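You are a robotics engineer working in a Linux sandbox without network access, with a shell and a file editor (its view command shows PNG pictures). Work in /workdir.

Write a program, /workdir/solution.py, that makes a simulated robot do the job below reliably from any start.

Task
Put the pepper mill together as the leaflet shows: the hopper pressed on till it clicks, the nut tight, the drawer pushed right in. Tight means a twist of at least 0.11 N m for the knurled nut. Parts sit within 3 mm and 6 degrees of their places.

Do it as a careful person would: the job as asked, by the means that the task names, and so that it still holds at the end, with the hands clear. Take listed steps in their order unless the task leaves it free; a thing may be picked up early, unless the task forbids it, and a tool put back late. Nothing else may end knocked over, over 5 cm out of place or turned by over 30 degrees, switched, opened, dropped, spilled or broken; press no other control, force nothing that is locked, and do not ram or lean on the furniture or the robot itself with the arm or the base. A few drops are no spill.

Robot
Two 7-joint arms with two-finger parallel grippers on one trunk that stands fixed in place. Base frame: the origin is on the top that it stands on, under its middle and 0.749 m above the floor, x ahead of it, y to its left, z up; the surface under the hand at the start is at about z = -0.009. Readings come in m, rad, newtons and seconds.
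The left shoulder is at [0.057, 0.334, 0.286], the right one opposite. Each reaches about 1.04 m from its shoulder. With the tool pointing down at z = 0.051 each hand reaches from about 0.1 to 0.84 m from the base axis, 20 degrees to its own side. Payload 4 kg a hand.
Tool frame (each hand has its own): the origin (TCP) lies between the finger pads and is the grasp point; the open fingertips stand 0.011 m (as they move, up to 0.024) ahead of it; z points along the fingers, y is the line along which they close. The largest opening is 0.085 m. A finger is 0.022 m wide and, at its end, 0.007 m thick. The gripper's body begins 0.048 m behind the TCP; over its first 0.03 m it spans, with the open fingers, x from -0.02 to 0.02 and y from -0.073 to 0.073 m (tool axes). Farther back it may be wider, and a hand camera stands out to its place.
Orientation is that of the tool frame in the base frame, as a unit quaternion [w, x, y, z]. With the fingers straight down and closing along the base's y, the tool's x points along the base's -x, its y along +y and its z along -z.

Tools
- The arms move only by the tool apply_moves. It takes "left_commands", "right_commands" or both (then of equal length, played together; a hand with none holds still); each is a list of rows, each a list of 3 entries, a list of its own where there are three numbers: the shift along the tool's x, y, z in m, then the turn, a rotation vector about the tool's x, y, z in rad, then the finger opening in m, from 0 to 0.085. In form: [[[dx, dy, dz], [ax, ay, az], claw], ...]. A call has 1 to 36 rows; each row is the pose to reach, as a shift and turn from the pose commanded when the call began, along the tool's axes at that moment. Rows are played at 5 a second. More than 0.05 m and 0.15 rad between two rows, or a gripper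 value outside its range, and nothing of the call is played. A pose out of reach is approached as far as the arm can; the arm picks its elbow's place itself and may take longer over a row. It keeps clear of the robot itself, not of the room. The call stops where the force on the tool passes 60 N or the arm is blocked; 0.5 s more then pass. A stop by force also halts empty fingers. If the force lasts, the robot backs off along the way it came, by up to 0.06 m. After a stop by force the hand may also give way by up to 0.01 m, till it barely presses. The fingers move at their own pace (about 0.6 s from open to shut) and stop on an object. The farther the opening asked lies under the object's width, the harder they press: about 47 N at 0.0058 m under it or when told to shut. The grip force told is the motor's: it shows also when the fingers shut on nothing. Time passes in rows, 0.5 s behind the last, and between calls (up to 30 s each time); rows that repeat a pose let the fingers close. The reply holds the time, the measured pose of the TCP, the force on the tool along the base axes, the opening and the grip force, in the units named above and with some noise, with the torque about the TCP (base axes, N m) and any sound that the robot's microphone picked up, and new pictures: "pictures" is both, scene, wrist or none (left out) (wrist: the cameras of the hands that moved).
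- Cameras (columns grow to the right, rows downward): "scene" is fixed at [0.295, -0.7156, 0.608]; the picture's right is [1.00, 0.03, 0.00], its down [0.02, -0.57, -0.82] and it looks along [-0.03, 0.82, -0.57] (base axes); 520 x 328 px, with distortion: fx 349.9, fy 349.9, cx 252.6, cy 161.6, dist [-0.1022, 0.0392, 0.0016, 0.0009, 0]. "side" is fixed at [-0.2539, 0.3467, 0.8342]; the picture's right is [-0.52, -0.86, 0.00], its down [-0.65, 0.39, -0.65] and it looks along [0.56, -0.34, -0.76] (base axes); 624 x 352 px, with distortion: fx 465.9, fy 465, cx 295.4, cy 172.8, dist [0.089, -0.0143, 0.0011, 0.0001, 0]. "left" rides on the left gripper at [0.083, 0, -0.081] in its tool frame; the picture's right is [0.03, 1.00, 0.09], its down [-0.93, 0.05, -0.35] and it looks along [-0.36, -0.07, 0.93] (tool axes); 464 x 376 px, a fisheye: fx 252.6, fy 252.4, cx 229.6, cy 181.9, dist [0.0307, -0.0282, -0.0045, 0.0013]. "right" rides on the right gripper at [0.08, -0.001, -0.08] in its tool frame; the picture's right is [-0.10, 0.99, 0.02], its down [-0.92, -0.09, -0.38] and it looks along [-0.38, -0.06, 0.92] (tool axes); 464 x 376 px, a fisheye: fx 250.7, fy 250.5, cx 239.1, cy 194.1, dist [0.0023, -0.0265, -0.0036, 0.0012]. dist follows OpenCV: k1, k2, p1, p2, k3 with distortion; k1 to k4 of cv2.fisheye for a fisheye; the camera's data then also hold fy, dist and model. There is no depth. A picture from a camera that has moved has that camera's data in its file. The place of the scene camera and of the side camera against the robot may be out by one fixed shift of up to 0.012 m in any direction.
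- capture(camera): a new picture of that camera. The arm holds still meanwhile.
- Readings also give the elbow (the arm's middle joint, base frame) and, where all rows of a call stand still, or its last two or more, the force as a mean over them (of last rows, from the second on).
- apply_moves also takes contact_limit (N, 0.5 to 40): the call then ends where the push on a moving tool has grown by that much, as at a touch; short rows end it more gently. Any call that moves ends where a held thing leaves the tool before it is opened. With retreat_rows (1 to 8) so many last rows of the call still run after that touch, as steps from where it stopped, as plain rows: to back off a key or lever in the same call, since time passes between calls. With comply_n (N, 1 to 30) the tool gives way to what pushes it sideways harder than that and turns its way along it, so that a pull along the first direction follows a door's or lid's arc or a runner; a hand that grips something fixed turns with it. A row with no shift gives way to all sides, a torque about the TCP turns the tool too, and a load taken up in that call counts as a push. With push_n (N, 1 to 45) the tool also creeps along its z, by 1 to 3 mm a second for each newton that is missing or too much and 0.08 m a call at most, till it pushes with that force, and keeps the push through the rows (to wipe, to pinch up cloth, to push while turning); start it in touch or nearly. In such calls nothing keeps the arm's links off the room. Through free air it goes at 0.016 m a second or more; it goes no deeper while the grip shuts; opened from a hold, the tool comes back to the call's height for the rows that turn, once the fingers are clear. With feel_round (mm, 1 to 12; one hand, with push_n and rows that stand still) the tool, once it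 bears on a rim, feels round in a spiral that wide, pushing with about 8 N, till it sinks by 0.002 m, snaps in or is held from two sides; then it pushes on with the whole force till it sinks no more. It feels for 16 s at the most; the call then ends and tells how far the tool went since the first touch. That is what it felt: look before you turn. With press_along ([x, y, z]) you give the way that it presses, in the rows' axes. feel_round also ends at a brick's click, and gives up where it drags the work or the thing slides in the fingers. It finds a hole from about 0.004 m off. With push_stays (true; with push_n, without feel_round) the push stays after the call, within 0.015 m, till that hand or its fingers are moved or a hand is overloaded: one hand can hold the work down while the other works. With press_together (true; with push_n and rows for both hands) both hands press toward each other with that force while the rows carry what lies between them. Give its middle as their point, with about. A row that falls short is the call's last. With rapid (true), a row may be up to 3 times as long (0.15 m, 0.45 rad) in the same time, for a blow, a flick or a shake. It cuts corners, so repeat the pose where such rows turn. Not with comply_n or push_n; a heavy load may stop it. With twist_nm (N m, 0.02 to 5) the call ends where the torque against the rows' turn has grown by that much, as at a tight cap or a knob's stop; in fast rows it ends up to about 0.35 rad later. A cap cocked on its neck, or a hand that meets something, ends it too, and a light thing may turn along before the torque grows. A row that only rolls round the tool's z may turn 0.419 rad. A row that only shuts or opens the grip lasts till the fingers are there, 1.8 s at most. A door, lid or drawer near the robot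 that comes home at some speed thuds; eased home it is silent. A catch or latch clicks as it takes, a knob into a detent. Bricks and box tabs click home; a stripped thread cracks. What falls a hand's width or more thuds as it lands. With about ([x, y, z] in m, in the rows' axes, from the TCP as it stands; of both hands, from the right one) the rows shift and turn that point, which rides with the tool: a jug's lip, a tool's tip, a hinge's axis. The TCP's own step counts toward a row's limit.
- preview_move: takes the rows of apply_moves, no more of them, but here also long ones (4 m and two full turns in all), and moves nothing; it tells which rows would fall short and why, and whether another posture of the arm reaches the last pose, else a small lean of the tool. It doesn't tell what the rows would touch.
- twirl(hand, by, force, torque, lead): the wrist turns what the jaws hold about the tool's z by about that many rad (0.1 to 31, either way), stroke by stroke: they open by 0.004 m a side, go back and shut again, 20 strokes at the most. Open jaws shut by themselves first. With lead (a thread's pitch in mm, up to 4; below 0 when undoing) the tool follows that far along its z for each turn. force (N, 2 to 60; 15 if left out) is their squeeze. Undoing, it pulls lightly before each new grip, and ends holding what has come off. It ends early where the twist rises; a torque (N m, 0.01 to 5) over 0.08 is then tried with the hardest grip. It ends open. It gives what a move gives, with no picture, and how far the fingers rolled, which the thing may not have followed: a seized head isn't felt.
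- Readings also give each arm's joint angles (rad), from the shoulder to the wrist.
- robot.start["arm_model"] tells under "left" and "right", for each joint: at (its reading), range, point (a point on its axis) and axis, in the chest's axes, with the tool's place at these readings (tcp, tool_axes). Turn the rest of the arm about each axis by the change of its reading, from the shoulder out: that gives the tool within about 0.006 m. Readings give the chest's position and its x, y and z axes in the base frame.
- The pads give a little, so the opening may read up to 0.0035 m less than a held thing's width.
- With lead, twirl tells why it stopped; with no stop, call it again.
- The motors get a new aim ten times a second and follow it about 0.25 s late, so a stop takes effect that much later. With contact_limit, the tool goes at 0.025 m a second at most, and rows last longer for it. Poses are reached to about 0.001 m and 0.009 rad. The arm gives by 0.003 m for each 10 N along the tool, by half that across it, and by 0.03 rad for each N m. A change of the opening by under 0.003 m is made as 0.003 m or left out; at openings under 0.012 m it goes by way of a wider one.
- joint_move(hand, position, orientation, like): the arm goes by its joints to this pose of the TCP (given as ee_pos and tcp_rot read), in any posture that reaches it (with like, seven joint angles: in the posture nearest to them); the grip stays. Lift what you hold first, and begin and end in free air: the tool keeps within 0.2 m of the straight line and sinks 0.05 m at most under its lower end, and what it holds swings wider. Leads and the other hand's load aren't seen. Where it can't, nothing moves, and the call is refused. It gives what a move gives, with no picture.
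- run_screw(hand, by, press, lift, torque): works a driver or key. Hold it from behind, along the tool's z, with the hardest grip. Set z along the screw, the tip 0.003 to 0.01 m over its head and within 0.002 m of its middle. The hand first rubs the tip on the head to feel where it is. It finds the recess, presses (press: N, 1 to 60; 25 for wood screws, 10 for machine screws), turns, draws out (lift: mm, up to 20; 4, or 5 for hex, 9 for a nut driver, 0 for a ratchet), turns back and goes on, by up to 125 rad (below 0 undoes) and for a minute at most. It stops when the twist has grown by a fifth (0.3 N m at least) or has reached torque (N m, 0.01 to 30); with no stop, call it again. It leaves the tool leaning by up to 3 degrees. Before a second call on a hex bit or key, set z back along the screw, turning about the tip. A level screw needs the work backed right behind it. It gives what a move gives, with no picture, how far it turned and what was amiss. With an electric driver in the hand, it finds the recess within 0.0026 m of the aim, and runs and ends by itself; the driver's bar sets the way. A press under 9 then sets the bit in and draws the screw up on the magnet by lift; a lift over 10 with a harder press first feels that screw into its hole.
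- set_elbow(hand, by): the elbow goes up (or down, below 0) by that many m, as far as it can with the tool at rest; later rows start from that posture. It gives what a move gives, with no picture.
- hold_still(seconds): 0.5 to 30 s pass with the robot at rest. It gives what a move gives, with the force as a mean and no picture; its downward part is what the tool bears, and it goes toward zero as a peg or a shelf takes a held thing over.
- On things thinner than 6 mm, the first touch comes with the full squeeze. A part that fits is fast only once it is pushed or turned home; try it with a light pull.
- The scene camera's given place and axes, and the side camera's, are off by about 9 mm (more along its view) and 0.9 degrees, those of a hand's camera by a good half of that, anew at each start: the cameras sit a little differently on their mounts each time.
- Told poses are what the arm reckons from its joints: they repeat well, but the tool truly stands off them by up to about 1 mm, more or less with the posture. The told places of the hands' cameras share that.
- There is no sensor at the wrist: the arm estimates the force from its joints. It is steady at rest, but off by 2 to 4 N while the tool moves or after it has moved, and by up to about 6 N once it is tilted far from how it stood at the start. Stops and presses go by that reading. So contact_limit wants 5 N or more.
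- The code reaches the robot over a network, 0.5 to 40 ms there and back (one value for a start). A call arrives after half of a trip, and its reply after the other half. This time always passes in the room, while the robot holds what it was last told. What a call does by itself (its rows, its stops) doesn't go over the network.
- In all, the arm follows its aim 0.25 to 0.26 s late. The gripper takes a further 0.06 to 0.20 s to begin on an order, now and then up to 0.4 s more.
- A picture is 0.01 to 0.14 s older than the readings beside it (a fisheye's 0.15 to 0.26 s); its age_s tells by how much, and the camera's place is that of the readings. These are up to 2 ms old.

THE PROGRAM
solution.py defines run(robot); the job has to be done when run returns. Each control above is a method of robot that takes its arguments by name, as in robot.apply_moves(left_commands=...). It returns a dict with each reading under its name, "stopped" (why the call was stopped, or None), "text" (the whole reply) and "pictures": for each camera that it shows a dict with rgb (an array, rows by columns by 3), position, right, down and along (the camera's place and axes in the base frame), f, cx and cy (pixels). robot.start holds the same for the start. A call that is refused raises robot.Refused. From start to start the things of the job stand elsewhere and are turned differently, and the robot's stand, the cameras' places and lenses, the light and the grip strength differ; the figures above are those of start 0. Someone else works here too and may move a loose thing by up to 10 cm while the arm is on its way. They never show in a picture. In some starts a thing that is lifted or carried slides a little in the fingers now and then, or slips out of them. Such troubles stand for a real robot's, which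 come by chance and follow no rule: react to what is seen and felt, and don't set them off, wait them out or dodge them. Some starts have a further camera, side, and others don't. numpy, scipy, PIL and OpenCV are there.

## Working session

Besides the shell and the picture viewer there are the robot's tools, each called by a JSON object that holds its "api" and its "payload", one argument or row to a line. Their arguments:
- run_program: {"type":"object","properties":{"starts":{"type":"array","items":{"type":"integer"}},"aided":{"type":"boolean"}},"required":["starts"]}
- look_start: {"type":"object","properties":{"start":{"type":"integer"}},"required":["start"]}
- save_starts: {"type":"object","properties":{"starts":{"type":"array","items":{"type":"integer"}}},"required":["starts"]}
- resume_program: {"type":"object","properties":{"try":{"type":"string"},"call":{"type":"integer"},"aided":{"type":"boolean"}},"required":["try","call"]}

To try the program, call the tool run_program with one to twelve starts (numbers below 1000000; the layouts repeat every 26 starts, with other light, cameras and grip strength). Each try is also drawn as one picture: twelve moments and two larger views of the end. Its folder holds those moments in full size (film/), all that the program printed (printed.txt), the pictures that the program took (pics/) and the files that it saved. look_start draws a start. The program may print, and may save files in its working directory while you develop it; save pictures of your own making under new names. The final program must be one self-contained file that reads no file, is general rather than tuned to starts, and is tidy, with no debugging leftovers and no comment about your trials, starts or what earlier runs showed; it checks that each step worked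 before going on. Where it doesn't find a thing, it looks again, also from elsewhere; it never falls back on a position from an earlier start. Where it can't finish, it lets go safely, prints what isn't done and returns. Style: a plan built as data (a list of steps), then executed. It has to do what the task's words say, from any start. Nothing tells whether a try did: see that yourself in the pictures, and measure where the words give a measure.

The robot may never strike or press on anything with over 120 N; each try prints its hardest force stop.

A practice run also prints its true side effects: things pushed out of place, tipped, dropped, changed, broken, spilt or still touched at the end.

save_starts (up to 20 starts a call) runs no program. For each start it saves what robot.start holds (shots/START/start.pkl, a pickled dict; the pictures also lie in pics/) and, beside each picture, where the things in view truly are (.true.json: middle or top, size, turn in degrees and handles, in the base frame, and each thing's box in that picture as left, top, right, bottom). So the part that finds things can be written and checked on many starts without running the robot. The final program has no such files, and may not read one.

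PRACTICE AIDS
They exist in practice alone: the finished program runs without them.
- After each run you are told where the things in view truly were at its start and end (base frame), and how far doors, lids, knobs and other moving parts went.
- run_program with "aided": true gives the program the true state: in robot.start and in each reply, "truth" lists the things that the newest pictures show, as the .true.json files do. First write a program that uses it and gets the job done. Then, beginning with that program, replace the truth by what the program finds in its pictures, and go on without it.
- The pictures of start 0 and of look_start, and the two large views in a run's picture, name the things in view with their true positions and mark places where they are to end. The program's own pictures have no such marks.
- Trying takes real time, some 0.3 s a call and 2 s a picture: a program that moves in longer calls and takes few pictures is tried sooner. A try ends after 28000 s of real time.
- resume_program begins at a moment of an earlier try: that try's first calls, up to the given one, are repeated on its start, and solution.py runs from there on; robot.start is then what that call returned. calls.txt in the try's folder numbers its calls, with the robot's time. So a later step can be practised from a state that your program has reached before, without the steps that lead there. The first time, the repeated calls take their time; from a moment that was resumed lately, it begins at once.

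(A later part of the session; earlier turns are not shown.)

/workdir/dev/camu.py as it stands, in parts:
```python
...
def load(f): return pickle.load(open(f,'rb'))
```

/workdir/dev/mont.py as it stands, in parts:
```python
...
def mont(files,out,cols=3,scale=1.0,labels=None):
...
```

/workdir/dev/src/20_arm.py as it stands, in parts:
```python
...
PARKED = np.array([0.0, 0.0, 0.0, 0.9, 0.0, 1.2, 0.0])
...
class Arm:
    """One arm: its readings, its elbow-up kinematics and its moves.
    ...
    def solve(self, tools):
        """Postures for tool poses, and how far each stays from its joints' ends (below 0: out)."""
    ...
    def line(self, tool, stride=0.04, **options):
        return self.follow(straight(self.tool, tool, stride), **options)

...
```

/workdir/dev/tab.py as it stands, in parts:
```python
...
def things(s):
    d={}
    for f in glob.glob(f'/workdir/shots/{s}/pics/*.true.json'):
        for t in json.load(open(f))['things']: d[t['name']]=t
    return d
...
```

```bash
cd /workdir && cat dev/src/20_arm.py && cat dev/collect.py
```

```text
# ---------------------------------------------------------------------------- the arms

UPPER_ARM, FOREARM, WRIST_TO_TCP = 0.4208, 0.3143, 0.3095
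WIDE_OPEN = 0.085
PARKED = np.array([0.0, 0.0, 0.0, 0.9, 0.0, 1.2, 0.0])
TRUNK = [rod((0, 0, -0.02), (0, 0, 0.06), 0.053),
         Solid(pose((-0.026, 0, 0.09)), (0.095, 0.032, 0.032), 0.005),
         rod((-0.01, 0, 0.1), (-0.23, 0, 1.0), 0.02)]


def fingertips(opening):
    """How far the fingertips stand ahead of the TCP: the fingers swing on links."""
    link = 0.0571
    return 0.0238 - link * (1 - np.sqrt(1 - (opening / 2 / link - 0.106) ** 2))


def hand_balls(opening):
    """Balls (x, y, z, radius) in the tool frame that cover the hand, its camera and the wrist."""
    tip, half = fingertips(opening), opening / 2
    side = [(x, half + 0.005, tip - back, 0.007) for x in (-0.005, 0.005)
            for back in (0.006, 0.018, 0.03)]
    side += [(0, half + 0.012, tip - 0.046, 0.016), (0, 0.033 + half * 0.55, tip - 0.068, 0.02),
             (0, 0.044 + half * 0.25, -0.078, 0.021), (0, 0.012, -0.087, 0.036),
             (0.056, 0.024, -0.165, 0.028)]
    middle = [(0, 0, -0.115, 0.042), (0, 0, -0.145, 0.043), (0, 0, -0.18, 0.046),
              (0, 0, -0.22, 0.048), (0, 0, -0.26, 0.052), (0, 0, -0.31, 0.06),
              (0.087, 0, -0.092, 0.022), (0.055, 0, -0.1, 0.014), (-0.044, 0, -0.105, 0.027)]
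    return np.array(side + [(x, -y, z, r) for x, y, z, r in side] + middle)


def hand_axes(heading, lean=0.0, toward=0.0):
    """Fingers down and the camera on the heading's side; then the fingers lean toward a bearing."""
    tip = -np.asarray(lean)[..., None] * level(np.asarray(toward) + np.pi / 2)
    return rotation(tip) @ about(2, heading) @ np.diag([1.0, -1.0, -1.0])


class Arm:
    """One arm: its readings, its elbow-up kinematics and its moves.

    Postures are seven angles counted about +z and +y of the upright arm; `signs` turns them into
    the robot's own joint angles.
    """

    def __init__(self, rig, name):
        self.rig, self.name = rig, name
        self.side = 1 if name == "left" else -1
        self.signs = np.array([-self.side, 1, self.side, 1, self.side, 1, self.side])
        foot = rig.model[name]["point"][0]
        self.shoulder = np.array([foot[0], foot[1], 0.0]) + rig.reply["chest position"]
        self.claw = min(self.width, WIDE_OPEN)
        self.load = np.zeros((0, 4))

    def reading(self, what):
        return np.array(self.rig.reply[f"{self.name}_{what}"])

    @property
    def tool(self):
        axes = Rotation.from_quat(np.roll(self.reading("tcp_rot"), -1)).as_matrix()
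        return pose(self.reading("ee_pos"), axes)

    @property
    def width(self):
        return float(self.reading("width"))

    @property
    def posture(self):
        return self.reading("joint angles") * self.signs

    def solve(self, tools):
        """Postures for tool poses, and how far each stays from its joints' ends (below 0: out)."""
        wrist = place_of(tools) - WRIST_TO_TCP * tools[..., :3, 2] - self.shoulder
        fold = (length(wrist) ** 2 - UPPER_ARM ** 2 - FOREARM ** 2) / (2 * UPPER_ARM * FOREARM)
        elbow = np.arccos(np.clip(fold, np.cos(2.5), np.cos(0.3)))
        swing = bearing(wrist)
        lift = (np.arctan2(length(wrist[..., :2]), wrist[..., 2])
                - np.arctan2(FOREARM * np.sin(elbow), UPPER_ARM + FOREARM * np.cos(elbow)))
        rest = about(1, -lift - elbow) @ about(2, -swing) @ tools[..., :3, :3] @ about(2, np.pi)
        twist = wrap(2 * bearing(rest[..., 2])) / 2
        rest = about(2, -twist) @ rest
        bend = np.arctan2(rest[..., 0, 2], rest[..., 2, 2])
        roll = np.arctan2(rest[..., 1, 0], rest[..., 1, 1])
        margin = np.min([(fold - np.cos(2.5)) * 2, (np.cos(0.3) - fold) * 2, 2.0 - np.abs(bend),
                         2.95 - np.abs(roll), 2.9 - np.abs(swing)], 0)
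        return np.stack([swing, lift, 0 * lift, elbow, twist, bend, roll], -1), margin

    def links(self, postures):
        """The elbow, the wrist and the tool's pose in these postures."""
        axes, joints = np.eye(3), [self.shoulder]
        for pair, reach in enumerate((UPPER_ARM, FOREARM, WRIST_TO_TCP)):
            axes = axes @ about(2, postures[..., 2 * pair]) @ about(1, postures[..., 2 * pair + 1])
            joints.append(joints[-1] + reach * axes[..., 2])
        return joints[1], joints[2], pose(joints[3], axes @ about(2, postures[..., 6] + np.pi))

    def column(self):
        foot = self.shoulder * (1, 1, 0)
        return [rod(foot - 0.02 * UP, self.shoulder + 0.05 * UP, 0.048),
                rod(self.shoulder - 0.06 * UP, self.shoulder + 0.06 * UP, 0.068)]

    def solids(self):
        """The arm above its column, as it stands."""
        tool, elbow = self.tool, self.reading("elbow")
        palm, wrist = carry(tool, [(0, 0, -0.05), (0, 0, -WRIST_TO_TCP)])
        return [rod(self.shoulder, elbow, 0.06), rod(elbow, wrist, 0.06), rod(wrist, palm, 0.06)]

    def room(self, tools, solids, opening=None, load=None):
        """The gap that hand, load and forearm keep from the solids in each tool pose."""
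        balls = np.vstack([hand_balls(self.width if opening is None else opening),
                           self.load if load is None else load])
        elbow, wrist, _ = self.links(self.solve(tools)[0])
        share = np.linspace(0.2, 1, 5)[:, None]
        forearm = wrist[..., None, :] * (1 - share) + elbow[..., None, :] * share
        return np.minimum(clearance(solids, carry(tools, balls[:, :3]), balls[:, 3]),
                          clearance(solids, forearm, 0.055))

    def rows(self, shifts, turns, **options):
        rows = [[list(map(float, s)), list(map(float, t)), float(self.claw)]
                for s, t in zip(shifts, turns)]
        return self.rig.call("apply_moves", **{self.name + "_commands": rows}, **options)

    def follow(self, tools, **options):
        """Plays a run of poses; tells whether something stopped it."""
        for first in range(0, len(tools), 22):
            if self.rows(*step_between(self.tool, tools[first:first + 22]), **options)["stopped"]:
                return True
            if not self.is_at(tools[first:first + 22][-1], 0.008, 0.018):
                return first + 22 < len(tools)
        return False

    def is_at(self, tool, within, within_turn):
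        shift, turn = step_between(self.tool, tool)
        return length(shift) < within and length(turn) < within_turn

    def line(self, tool, stride=0.04, **options):
        return self.follow(straight(self.tool, tool, stride), **options)

    def nudge(self, shift, stride=0.04, **options):
        return self.line(shifted(self.tool, shift), stride, **options)

    def rest(self, count=1, **options):
        return self.rows(np.zeros((count, 3)), np.zeros((count, 3)), **options)

    def fingers(self, opening):
        self.claw = float(np.clip(opening, 0, WIDE_OPEN))
        self.rest()

    def swing_path(self, start, end):
        """Tool poses along the even sweep of the joints between two postures."""
        for count in range(1, 200):
            tools = self.links(np.linspace(start, end, count + 1))[2]
            shift, turn = step_between(tools[:-1], tools[1:])
            if length(shift).max() < 0.04 and length(turn).max() < 0.13:
                break
        return tools[1:]

    def route(self, goal, solids):
        """The lowest roomy way to a pose, in three legs: up, across and down."""
        start, best = self.tool, (-np.inf, None)
        for height, folded in itertools.chain(((h, False) for h in np.arange(0, 0.5, 0.04)),
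                                              ((h, True) for h in (0.2, 0.3, 0.42))):
            ends = np.array([shifted(t, UP * max(0, height - t[2, 3])) for t in (start, goal)])
            postures, margins = self.solve(ends)
            ends = np.where(margins[:, None, None] < 0, self.links(postures)[2], ends)
            stops = list(postures)
            if folded:
                stops[1:1] = [np.array([q[0], 0, 0, 1.5, 0, 1.6, q[6]]) for q in postures]
            across = np.concatenate([self.swing_path(a, b) for a, b in zip(stops, stops[1:])])
            across[-1] = ends[1]
            legs = straight(start, ends[0], 0.03), across, straight(ends[1], goal, 0.03)
            gaps = [self.room(leg, solids).min() for leg in legs]
            given = self.room(np.array([start, goal]), solids).clip(None, 0.01) - 0.002
            score = min(gaps[1] - 0.025, 0) + min(gaps[0] - given[0], 0) + min(gaps[2] - given[1], 0)
            if score > best[0] + 0.002:
                best = score, legs
            if score == 0:
                break
        return best[1]

    def straighten(self, tool):
        """In free air: brings the arm to its elbow-up posture for this pose if it has strayed."""
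        posture = self.solve(tool)[0]
        stray = np.abs(posture - self.posture)
        if stray[2] > 0.4 or stray[4:].max() > 1.2 or not self.is_at(tool, 0.015, 0.05):
            quaternion = np.roll(Rotation.from_matrix(tool[:3, :3]).as_quat(), 1)
            try:
                self.rig.call("joint_move", hand=self.name, position=place_of(tool).tolist(),
                              orientation=quaternion.tolist(), like=(posture * self.signs).tolist())
            except Setback:
                if not self.is_at(tool, 0.03, 0.1):
                    raise

    def travel(self, goal, solids):
        """Goes to a pose through free air."""
        rise, across, _ = self.route(goal, solids)
        if not self.is_at(rise[-1], 0.002, 0.02) and self.follow(rise):
            raise Setback(f"the {self.name} hand was stopped on its way up")
        self.follow(np.concatenate([straight(self.tool, across[0]), across[1:]]))
        if self.rig.reply["stopped"]:
            raise Setback(f"the {self.name} hand was stopped: {self.rig.reply['stopped']}")
        self.straighten(across[-1])
        if self.line(goal, 0.03) or not self.is_at(goal, 0.006, 0.04):
            raise Setback(f"the {self.name} hand did not get to its place")

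    def park(self, solids):
        if np.abs(self.posture - PARKED)[:4].max() > 0.4:
            posture = PARKED.copy()
            posture[6] = np.clip(self.solve(self.tool)[0][6], -2, 2)
            self.travel(self.links(posture)[2], solids)


class Rig:
    """The robot, its newest readings and its two arms."""

    def __init__(self, robot):
        self.robot, self.reply, self.model = robot, robot.start, robot.start["arm_model"]
        self.arms = [Arm(self, "left"), Arm(self, "right")]
        self.heard = ""

    def call(self, control, **arguments):
        try:
            self.reply = getattr(self.robot, control)(**arguments)
        except self.robot.Refused as refusal:
            raise Setback(f"{control} was refused: {refusal}") from refusal
        self.heard += str(self.reply.get("heard", ""))
        return self.reply

    def other(self, arm):
        return self.arms[arm is self.arms[0]]

    def fixed_solids(self):
        return TRUNK + self.arms[0].column() + self.arms[1].column()

import pickle,time
STATIONS=[((0.37,0.33),0.0,0.15),((0.37,0.33),-2.0,0.15),((0.56,0.2),2.4,0.15),((0.5,0.05),0.3,0.15),((0.3,0.08),0.0,0.15),((0.18,0.05),-1.5,0.1)]
def run(robot):
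    rig=Rig(robot); T={}
    def note(r):
        for t in r['truth']: T[t['name'] if 'finial' not in t['name'] and 'pane' not in t['name'] else t['name']+str(np.round(t['centre'],2))]=t
    note(robot.start); D=[]
    def snap(cam,tag):
        r=rig.call('capture',camera=cam); note(r); P=dict(r['pictures'][cam]); P['tag']=tag;P['cam']=cam
        P['reply']={k:v for k,v in r.items() if k not in('pictures','text')}
        D.append(P)
    def solids(arm):
        S=rig.fixed_solids()+rig.other(arm).solids()
        for n,t in T.items():
            F=pose(t['centre'],about(2,np.radians(t['yaw']))); h=np.array(t['size'])/2
            if 'leaflet' in n: S.append(Solid(F@pose(axes=about(0,np.arctan2(h[2],h[1]))),(h[0],np.hypot(h[1],h[2]),0.01)))
            else: S.append(Solid(F,h))
        return S
    for a in rig.arms:
        a.nudge(UP*max(0.01,0.38-a.tool[2,3])); a.park(solids(a)); print(a.posture)
    for c in ('scene','side'):
        if c in robot.start['pictures']: snap(c,'survey')
    N=['pepper mill case','grinder spindle','burr ring','brass hopper','hopper lid','crank','knurled nut','pepper drawer']
    for a in rig.arms:
        for (x,y),h,l in STATIONS:
            try:
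                a.travel(pose((x,y*a.side,0.37),hand_axes(h*a.side,l,h*a.side)),solids(a)); snap(a.name,'survey')
            except Setback as e: print(e,x,y)
        z0=T[N[0]]['foot_top_z'][0]
        for n in N:
            if n not in T: print('unseen',n); continue
            c=np.array(T[n]['centre']);c[2]=z0
            d=[abs(length((c-b.shoulder)[:2])-0.48) for b in rig.arms]
            if rig.arms[int(np.argmin(d))] is not a: continue
            top=T[n]['size'][2]; got=0
            az=bearing(c-a.shoulder)
            hs=np.radians(T[n]['yaw'])+around(4) if 'case' in n else az+np.array([2.1,0,-2.1])
            for h in sorted(hs,key=lambda h:wrap(h-az)):
                out=0.07*level(h) if 'case' in n else 0
                C=np.array([pose(c+out+UP*top,hand_axes(h,l,t))@pose((0,0,-b)) for l in (0,0.25,0.5,0.7) for b in (0.06,0.1,0.15) for t in around(8)])
                ok=(a.solve(C)[1]>0.05)&(a.room(C,solids(a))>0.022)
                if not ok.any(): continue
                try: a.travel(C[ok.argmax()],solids(a)); snap(a.name,n); got+=1
                except Setback as e: print(n,e)
            if got<3: print(n,got)
        a.park(solids(a))
    pickle.dump(dict(pics=D,truth=T),open('data.pkl','wb'))
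```

```bash
cd /workdir && python - <<'E'
s=open('dev/src/20_arm.py').read()
s=s.replace('''rig.reply["chest position"]''','''rig.readings["chest position"]''')
s=s.replace('''self.rig.reply[f"{self.name}_{what}"]''','''self.rig.readings[f"{self.name}_{what}"]''')
s=s.replace('''        self.arms = [Arm(self''','''        self.readings = dict(robot.start)
        self.arms = [Arm(self''')
s=s.replace('''        self.heard += str''','''        self.readings.update(self.reply)
        self.heard += str''')
s=s.replace('''np.abs(self.posture - PARKED)[:4].max() > 0.4''','''np.abs(self.solve(self.tool)[0] - PARKED)[:4].max() > 0.2''')
open('dev/src/20_arm.py','w').write(s)
s=open('dev/collect.py').read()
s=s.replace("P['reply']={k:v for k,v in r.items() if","P['reply']={k:v for k,v in rig.readings.items() if")
open('dev/collect.py','w').write(s)
E
cat dev/src/10_geometry.py dev/src/20_arm.py dev/collect.py > solution.py; cat dev/camu.py dev/mont.py dev/tab.py; python -c "
import json;print(json.dumps(json.load(open('shots/0/pics/000_scene.true.json')))[:1800])"
```

```text
import numpy as np,cv2,pickle
def project(P,X):
    X=np.asarray(X,float); d=X-P['position']
    x=d@P['right'];y=d@P['down'];z=d@P['along']
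    k=P['dist']
    if P['model']=='fisheye':
        r=np.hypot(x,y)+1e-12; t=np.arctan2(r,z); t2=t*t
        s=t*(1+t2*(k[0]+t2*(k[1]+t2*(k[2]+t2*k[3]))))/r
        return np.stack([P['cx']+P['f']*x*s,P['cy']+P['fy']*y*s],-1)
    a=x/z;b=y/z;r2=a*a+b*b;s=1+r2*(k[0]+r2*(k[1]+r2*k[4]))
    return np.stack([P['cx']+P['f']*(a*s+2*k[2]*a*b+k[3]*(r2+2*a*a)),P['cy']+P['fy']*(b*s+k[2]*(r2+2*b*b)+2*k[3]*a*b)],-1)
def facing(P,c,half,n=500):
    c=np.array(c,float);a=c-P['position'];a/=np.linalg.norm(a)
    r=np.cross(a,[0,0,1.]) if abs(a[2])<0.97 else -np.cross(P['down'],a)
    r/=np.linalg.norm(r);d=np.cross(a,r)
    g=np.linspace(-half,half,n);X=c+g[None,:,None]*r+g[:,None,None]*d
    uv=project(P,X).astype(np.float32)
    return cv2.remap(P['rgb'][:,:,::-1],uv[...,0],uv[...,1],cv2.INTER_CUBIC)
def gam(im,g=0.7): return (255*(im/255.)**g).astype(np.uint8)
def load(f): return pickle.load(open(f,'rb'))
import sys,cv2,numpy as np
def mont(files,out,cols=3,scale=1.0,labels=None):
    ims=[cv2.imread(f) if isinstance(f,str) else f for f in files]
    ims=[cv2.resize(i,None,fx=scale,fy=scale,interpolation=cv2.INTER_CUBIC if scale>1 else cv2.INTER_AREA) for i in ims]
    h=max(i.shape[0] for i in ims);w=max(i.shape[1] for i in ims)
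    rows=(len(ims)+cols-1)//cols
    M=np.zeros((rows*h,cols*w,3),np.uint8)
    for k,i in enumerate(ims):
        r,c=divmod(k,cols);M[r*h:r*h+i.shape[0],c*w:c*w+i.shape[1]]=i
        l=labels[k] if labels else (files[k].split('/')[-1][:-4] if isinstance(files[k],str) else str(k))
        cv2.putText(M,str(l),(c*w+3,r*h+14),0,0.5,(0,255,255),1)
    cv2.imwrite(out,M)
if __name__=='__main__':
    mont(sys.argv[4:],sys.argv[1],int(sys.argv[2]),float(sys.argv[3]))
import json,glob,os,pickle
def things(s):
    d={}
    for f in glob.glob(f'/workdir/shots/{s}/pics/*.true.json'):
        for t in json.load(open(f))['things']: d[t['name']]=t
    return d
if __name__=='__main__':
    S=sorted(int(x) for x in os.listdir('shots'))
    names=set()
    for s in S: names|=set(things(s))
    for n in sorted(names):
        print(n)
        for s in S:
            t=things(s).get(n)
            if t: print('  ',s,t['centre'],t['size'],t['yaw'],t['tilt'],{k:v for k,v in t.items() if k not in('name','centre','size','yaw','tilt','box','foot_top_z')} or '')
            else: print('  ',s,None)
{"time_s": 0.0, "things": [{"name": "pepper mill case", "centre": [0.308, 0.109, 0.03], "size": [0.092, 0.092, 0.078], "yaw": -174.0, "tilt": 0, "foot_top_z": [-0.009, 0.069], "box": [252, 146, 288, 187]}, {"name": "grinder spindle", "centre": [0.193, -0.143, 0.042], "size": [0.023, 0.023, 0.093], "yaw": -69.0, "tilt": 0, "foot_top_z": [-0.005, 0.088], "box": [216, 210, 226, 238]}, {"name": "burr ring", "centre": [0.154, 0.083, 0.0], "size": [0.032, 0.032, 0.019], "yaw": -99.0, "tilt": 0, "foot_top_z": [-0.009, 0.01], "box": [210, 173, 221, 185]}, {"name": "hopper lid", "centre": [0.349, -0.106, -0.004], "size": [0.055, 0.055, 0.011], "yaw": -152.0, "tilt": 0, "foot_top_z": [-0.009, 0.001], "box": [275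, 220, 298, 239]}, {"name": "crank", "centre": [0.346, -0.27, 0.007], "size": [0.076, 0.021, 0.032], "yaw": 17.0, "tilt": 0, "foot_top_z": [-0.009, 0.023], "box": [272, 272, 308, 295]}, {"name": "pepper drawer", "centre": [0.212, -0.025, 0.008], "size": [0.061, 0.088, 0.035], "yaw": -124.0, "tilt": 0, "foot_top_z": [-0.009, 0.026], "box": [217, 187, 253, 220]}, {"name": "brass hopper", "centre": [0.241, 0.293, 0.007], "size": [0.055, 0.055, 0.032], "yaw": -116.0, "tilt": 0, "foot_top_z": [-0.009, 0.023], "box": [239, 132, 256, 148]}, {"name": "knurled nut", "centre": [0.065, 0.088, -0.001], "size": [0.021, 0.021, 0.017], "yaw": 94.0, "tilt": 0, "foot_top_z": [-0.009, 0.008], "box": [181, 174, 189, 183]}, {"name": "pepper mill leaflet", "centre": [0.549, -0.057, 0.119], "size": [0.408, 0.187, 0.257], "yaw": -82.0, "tilt": 0, "foot_top_z": [-0.009, 0.248], "box": [308, 90, 464, 289]}, {"name": "spindle block", "centre": [0.193, -0.143, 0.0], "size": [0.057, 0.057, 0.02], "yaw": -84.0, "tilt": 0, "foot_top_z": [-0.009, 0.01], "box": [208, 225, 234, 251]}]}
```

{"api": "run_program", "payload": {
  "starts": [0,14],
  "aided": true
}}

```text
start 0: the program ran to its end; ended at 301 s after 167 calls; force stops 0; side effects: none; picture: runs/019_start0/film.png
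truly, at the start (base frame, m): pepper mill case middle [0.308, 0.109, 0.03], turned -174.0 degrees; grinder spindle middle [0.193, -0.143, 0.042], turned -69.0 degrees; burr ring middle [0.154, 0.083, 0.0], turned -99.0 degrees; hopper lid middle [0.349, -0.106, -0.004], turned -152.0 degrees; crank middle [0.346, -0.27, 0.007], turned 17.0 degrees; pepper drawer middle [0.212, -0.025, 0.008], turned -124.0 degrees; brass hopper middle [0.241, 0.293, 0.007], turned -116.0 degrees; knurled nut middle [0.065, 0.088, -0.001], turned 94.0 degrees; pepper mill leaflet middle [0.549, -0.057, 0.119], turned -82.0 degrees; spindle block middle [0.193, -0.143, 0.0], turned -84.0 degrees
truly, at the end (base frame, m): pepper mill case middle [0.308, 0.109, 0.03], turned -174.0 degrees; grinder spindle middle [0.193, -0.143, 0.042], turned -69.0 degrees; burr ring middle [0.154, 0.083, 0.0], turned -99.0 degrees; hopper lid middle [0.349, -0.106, -0.004], turned -152.0 degrees; crank middle [0.346, -0.27, 0.007], turned 17.0 degrees; pepper drawer middle [0.212, -0.025, 0.008], turned -124.0 degrees; brass hopper middle [0.241, 0.293, 0.007], turned -116.0 degrees; knurled nut middle [0.065, 0.088, -0.001], turned 94.0 degrees
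[ 0.63   0.023 -0.649  0.881  0.023  1.203  1.995]
[ 4.900e-02 -2.000e-03 -4.900e-02  8.990e-01 -0.000e+00  1.203e+00
 -2.002e+00]

start 14: the program ran to its end; ended at 288 s after 155 calls; force stops 0; side effects: none; picture: runs/019_start14/film.png
truly, at the start (base frame, m): pepper mill case middle [0.258, 0.197, 0.038], turned -94.0 degrees; grinder spindle middle [0.068, 0.096, 0.049], turned 77.0 degrees; burr ring middle [0.321, 0.392, 0.009], turned -154.0 degrees; hopper lid middle [0.047, 0.2, 0.004], turned -35.0 degrees; crank middle [0.276, -0.014, 0.015], turned -126.0 degrees; pepper drawer middle [0.175, 0.33, 0.017], turned -61.0 degrees; brass hopper middle [0.264, 0.511, 0.015], turned 85.0 degrees; knurled nut middle [-0.014, 0.405, 0.008], turned 1.0 degrees; pillar candle middle [0.317, -0.127, 0.034], turned -43.0 degrees; pepper mill leaflet middle [0.489, 0.291, 0.124], turned -80.0 degrees; brass finial middle [0.231, -0.07, 0.01], turned -111.0 degrees; brass finial middle [0.168, -0.042, 0.01], turned -122.0 degrees; brass finial middle [0.22, -0.113, 0.01], turned -90.0 degrees; wide pane middle [0.228, -0.193, 0.062], turned 6.0 degrees; wide pane middle [0.232, -0.235, 0.062], turned 6.0 degrees; brass finial middle [0.173, -0.142, 0.01], turned -84.0 degrees
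truly, at the end (base frame, m): pepper mill case middle [0.258, 0.197, 0.038], turned -94.0 degrees; grinder spindle middle [0.068, 0.096, 0.049], turned 77.0 degrees; burr ring middle [0.321, 0.392, 0.009], turned -154.0 degrees; hopper lid middle [0.047, 0.2, 0.004], turned -35.0 degrees; crank middle [0.276, -0.014, 0.015], turned -126.0 degrees; pepper drawer middle [0.175, 0.33, 0.017], turned -61.0 degrees; brass hopper middle [0.264, 0.511, 0.015], turned 85.0 degrees; knurled nut middle [-0.014, 0.405, 0.008], turned 1.0 degrees
[ 0.22   0.009 -0.215  0.888 -0.003  1.206 -1.998]
[ 0.326 -0.012 -0.318  0.918 -0.012  1.189 -1.997]
knurled nut 0
```

```bash
cd /workdir && cat > dev/showdata.py <<'E'
import sys,pickle;sys.path.insert(0,'dev')
from mont import *
D=pickle.load(open(sys.argv[1]+'/data.pkl','rb'))
P=[p for p in D['pics'] if (p['tag']=='survey')==(sys.argv[2]=='s')]
mont([p['rgb'][:,:,::-1] for p in P],'/tmp/m.png',4 if sys.argv[2]=='s' else 5,0.8,[f"{i} {p['cam']} {p['tag']}" for i,p in enumerate(P)])
E
python dev/showdata.py runs/019_start0 s; cp /tmp/m.png /tmp/m1.png; python dev/showdata.py runs/019_start0 c
```

```text
(no output)
```

View /tmp/m1.png

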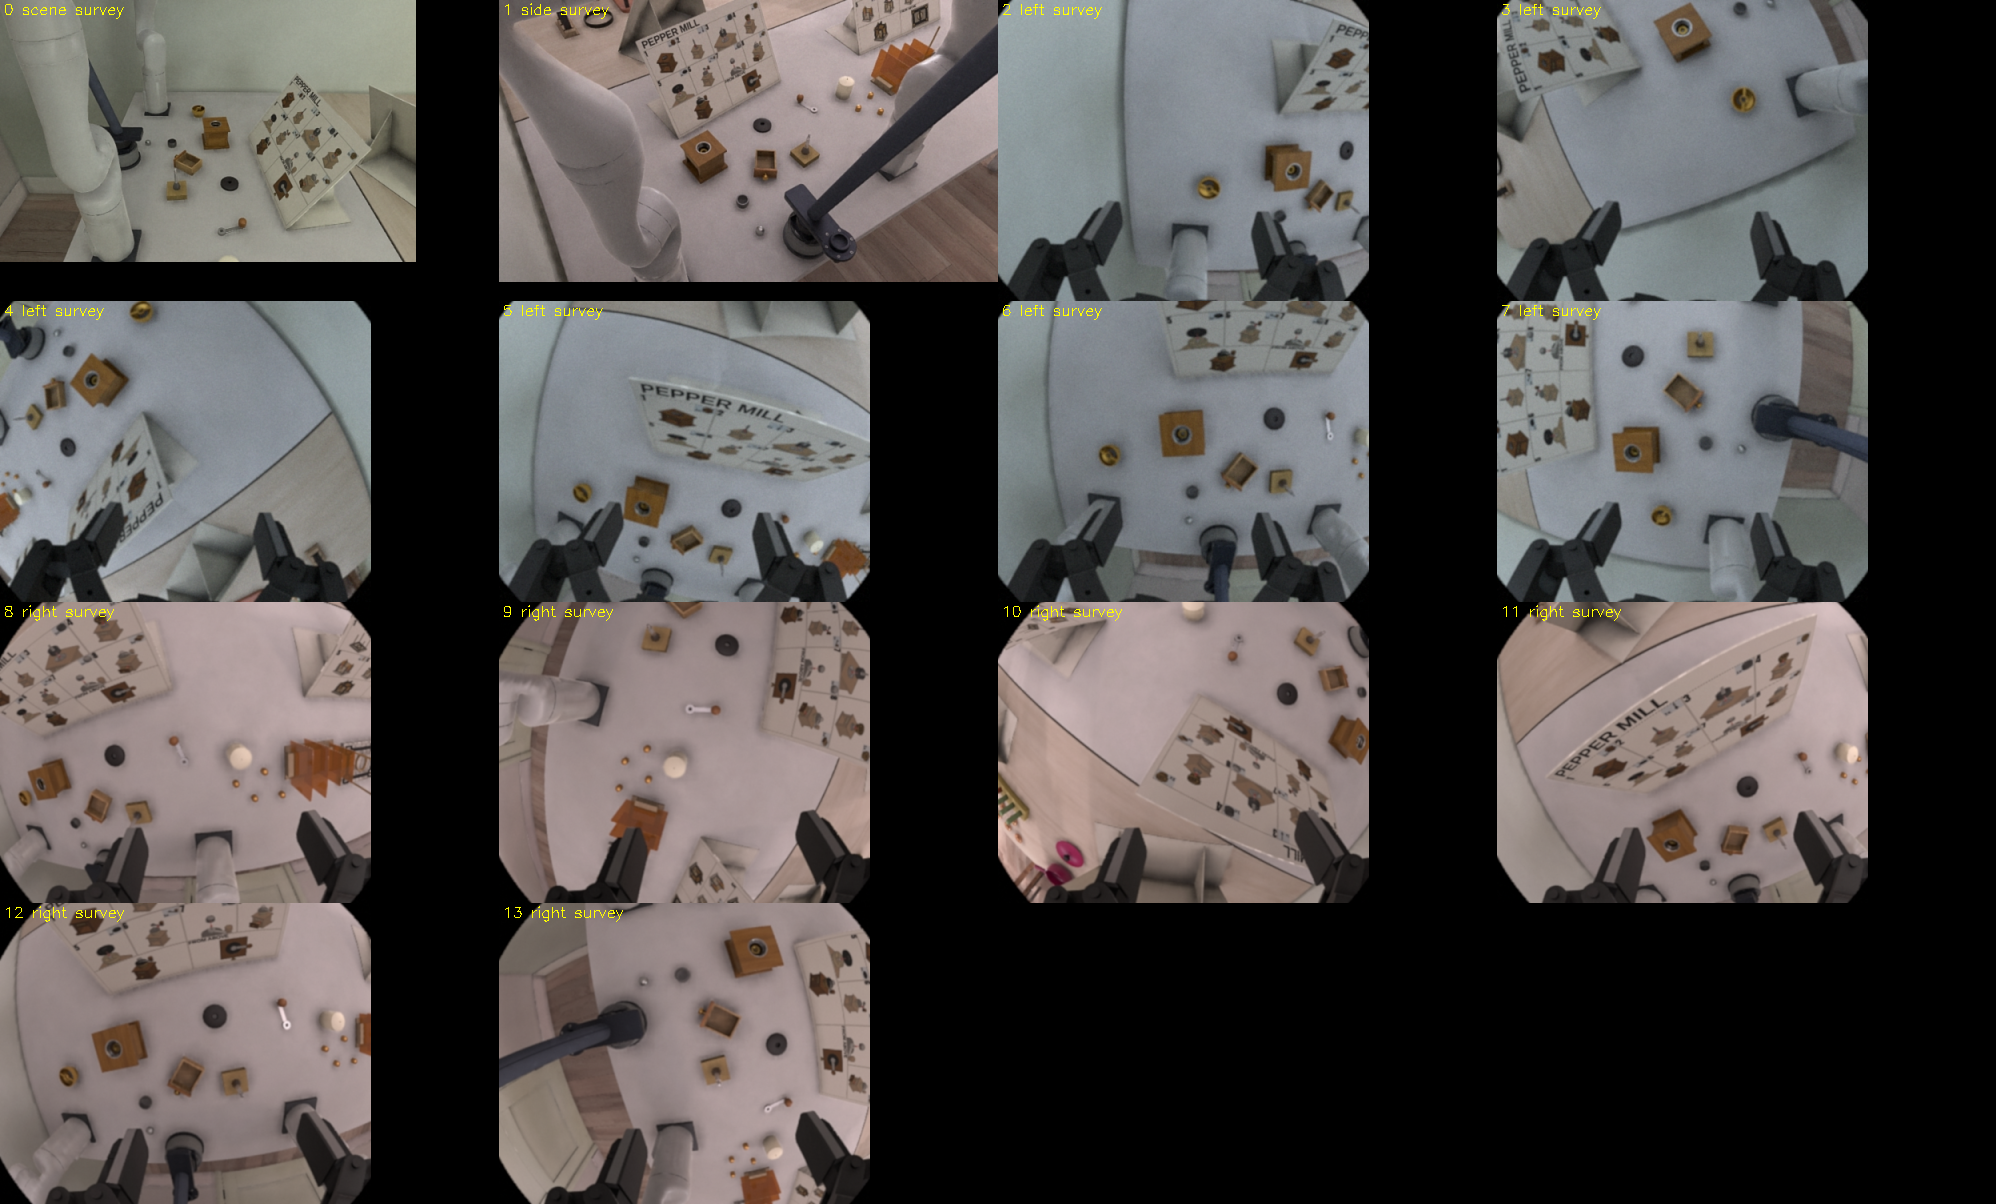

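View /tmp/m.png

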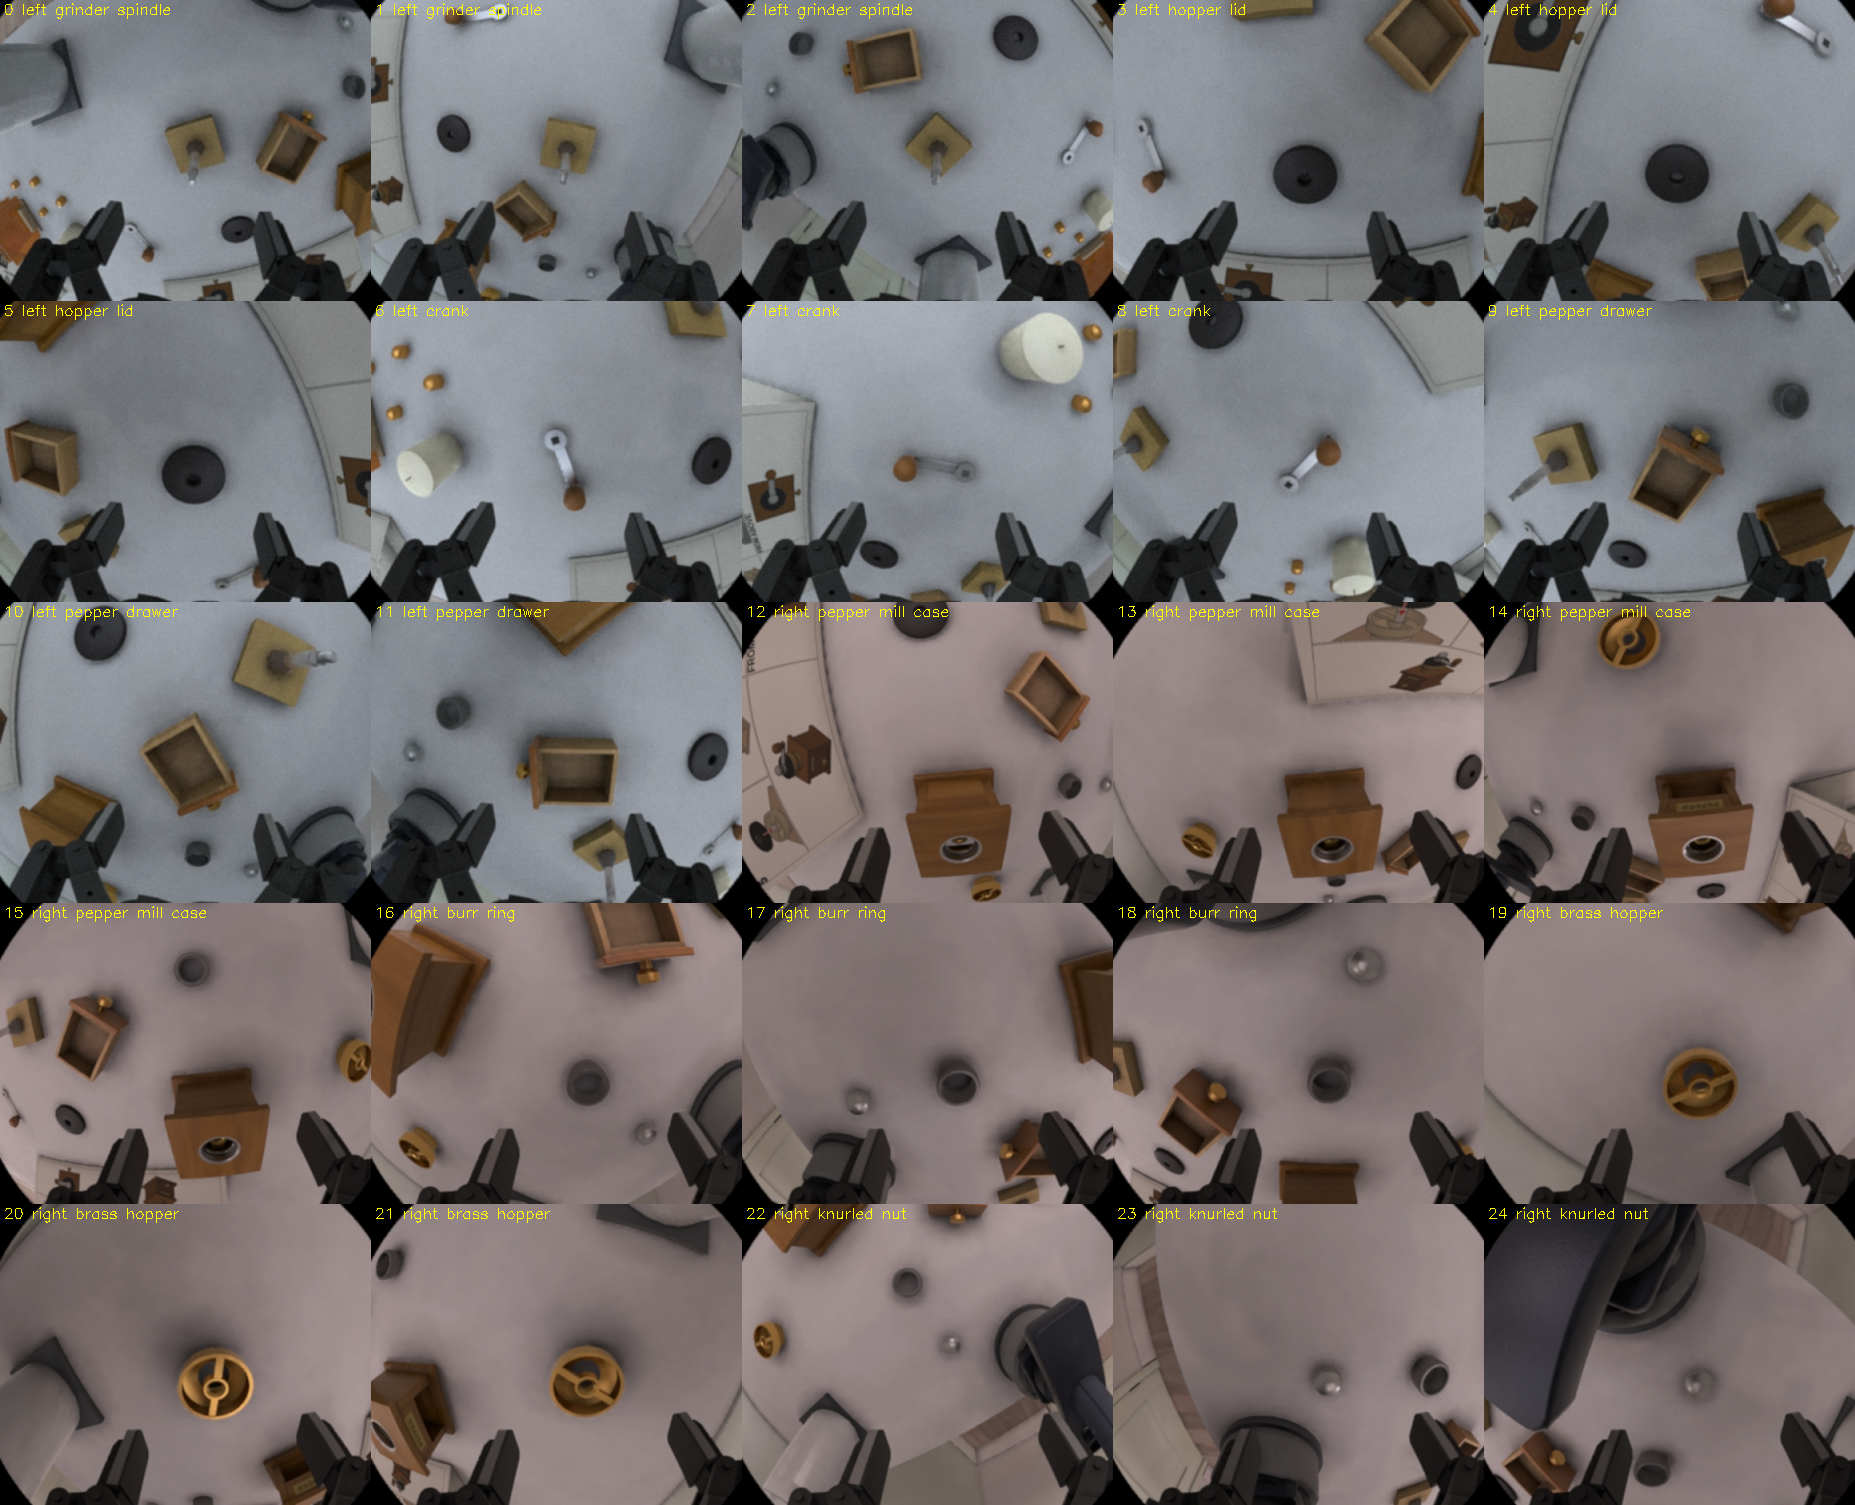

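```bash
cd /workdir && cat > dev/lay.py <<'E'
import sys;sys.path.insert(0,'dev')
from tab import things
from mont import *
ims=[]
def draw(T,s=None):
    im=np.full((300,400,3),255,np.uint8);k=230
    px=lambda p:(int(200-k*p[1]),int(250-k*p[0]))
    for y in(-.33,.33): cv2.circle(im,px((.06,y)),int(.047*k),(120,120,120),-1)
    cv2.circle(im,px((0,0)),int(.052*k),(80,40,40),-1)
    for v in (0,.2,.4,.6,.8): cv2.line(im,px((v,-.8)),px((v,.8)),(230,230,230))
    for v in np.arange(-.8,.81,.2): cv2.line(im,px((0,v)),px((.8,v)),(230,230,230))
    for n,t in T.items():
        a=np.radians(t['yaw']);R=np.array([[np.cos(a),-np.sin(a)],[np.sin(a),np.cos(a)]])
        c=np.array(t['centre'][:2]);h=np.array(t['size'][:2])/2
        P=[px(c+R@(h*q)) for q in((-1,-1),(1,-1),(1,1),(-1,1))]
        mine=any(w in n for w in('pepper','spindle','burr','hopper','crank','nut'))
        col=(0,0,255) if 'case' in n else (0,130,0) if mine else (200,120,0)
        cv2.polylines(im,[np.array(P)],True,col)
        if 'case' in n or 'leaflet' in n or 'drawer' in n: cv2.line(im,P[0],P[1],col,3)
    return im
if __name__=='__main__':
    mont([draw(things(s)) for s in range(26)],'/tmp/m.png',5,1.0)
E
python dev/lay.py
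```

```text
(no output)
```

View /tmp/m.png

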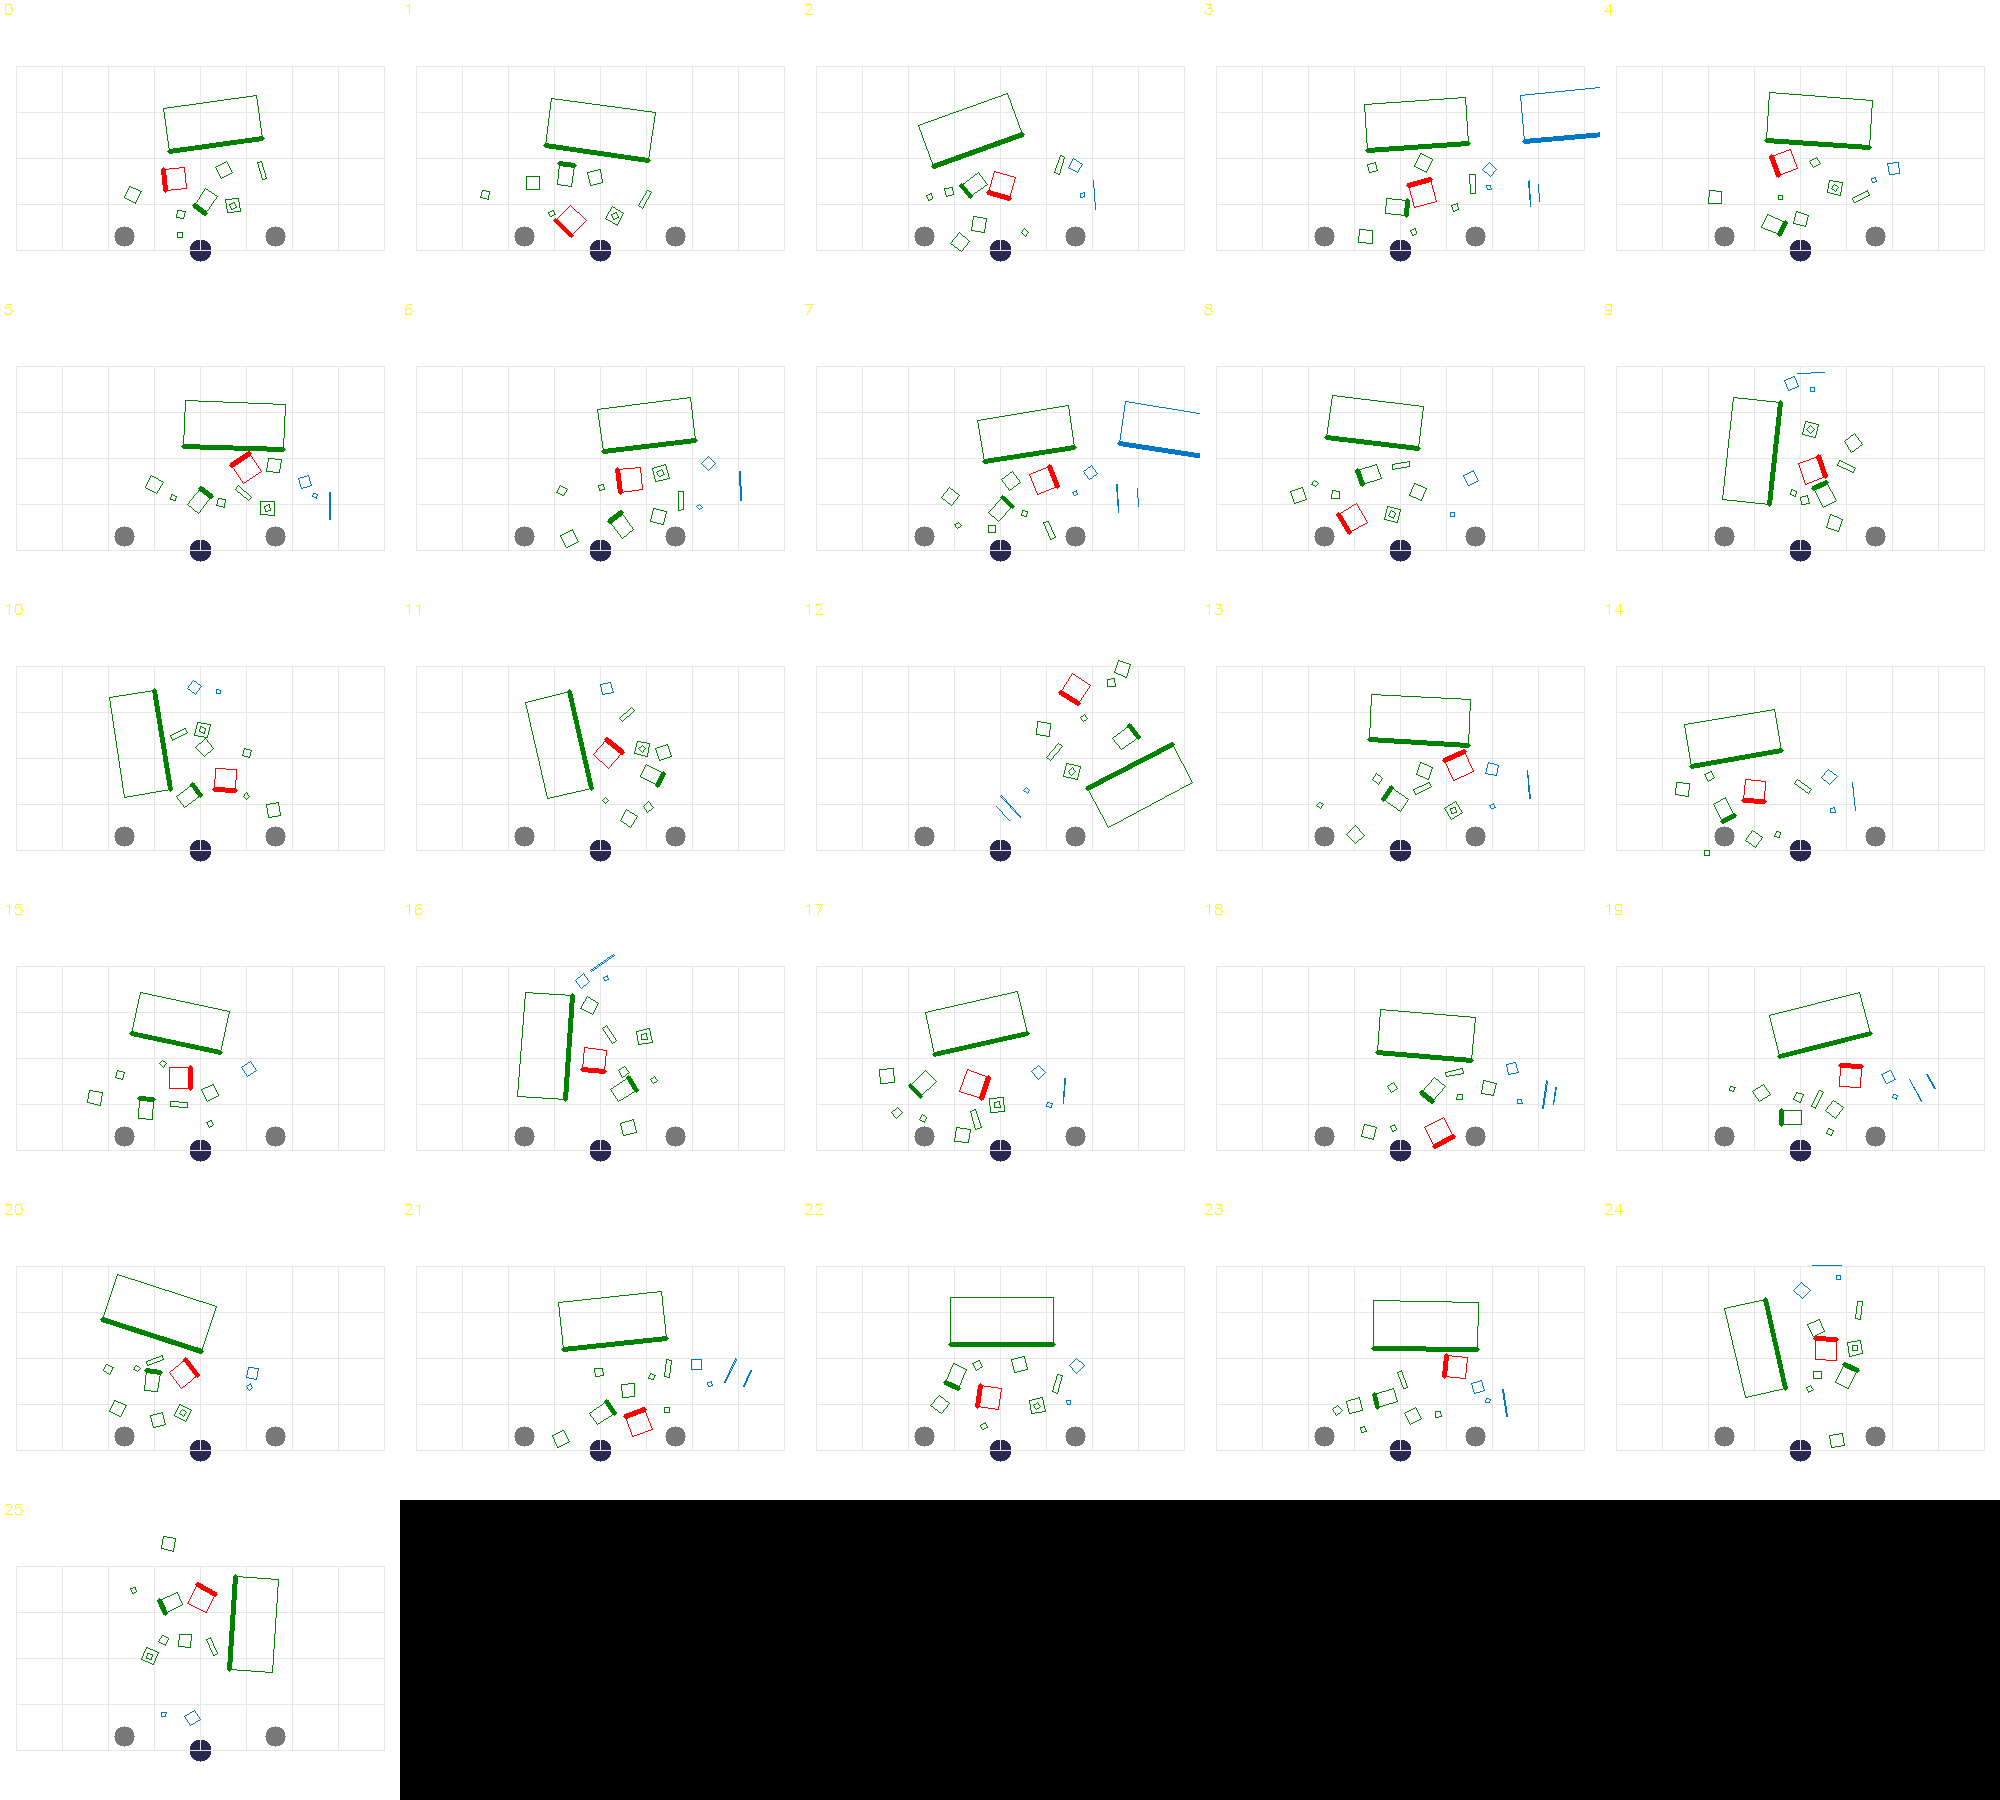

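```bash
cd /workdir && python - <<'E'
s=open('dev/collect.py').read()
s=s.replace("((0.56,0.2),2.4,0.15),((0.5,0.05),0.3,0.15)","((0.62,0.28),0.0,0.25),((0.56,0.2),2.4,0.15),((0.5,0.05),-1.5,0.15)")
s=s.replace("; print(a.posture)","")
open('dev/collect.py','w').write(s)
E
cat dev/src/10_geometry.py dev/src/20_arm.py dev/collect.py > solution.py
```

```text
(no output)
```

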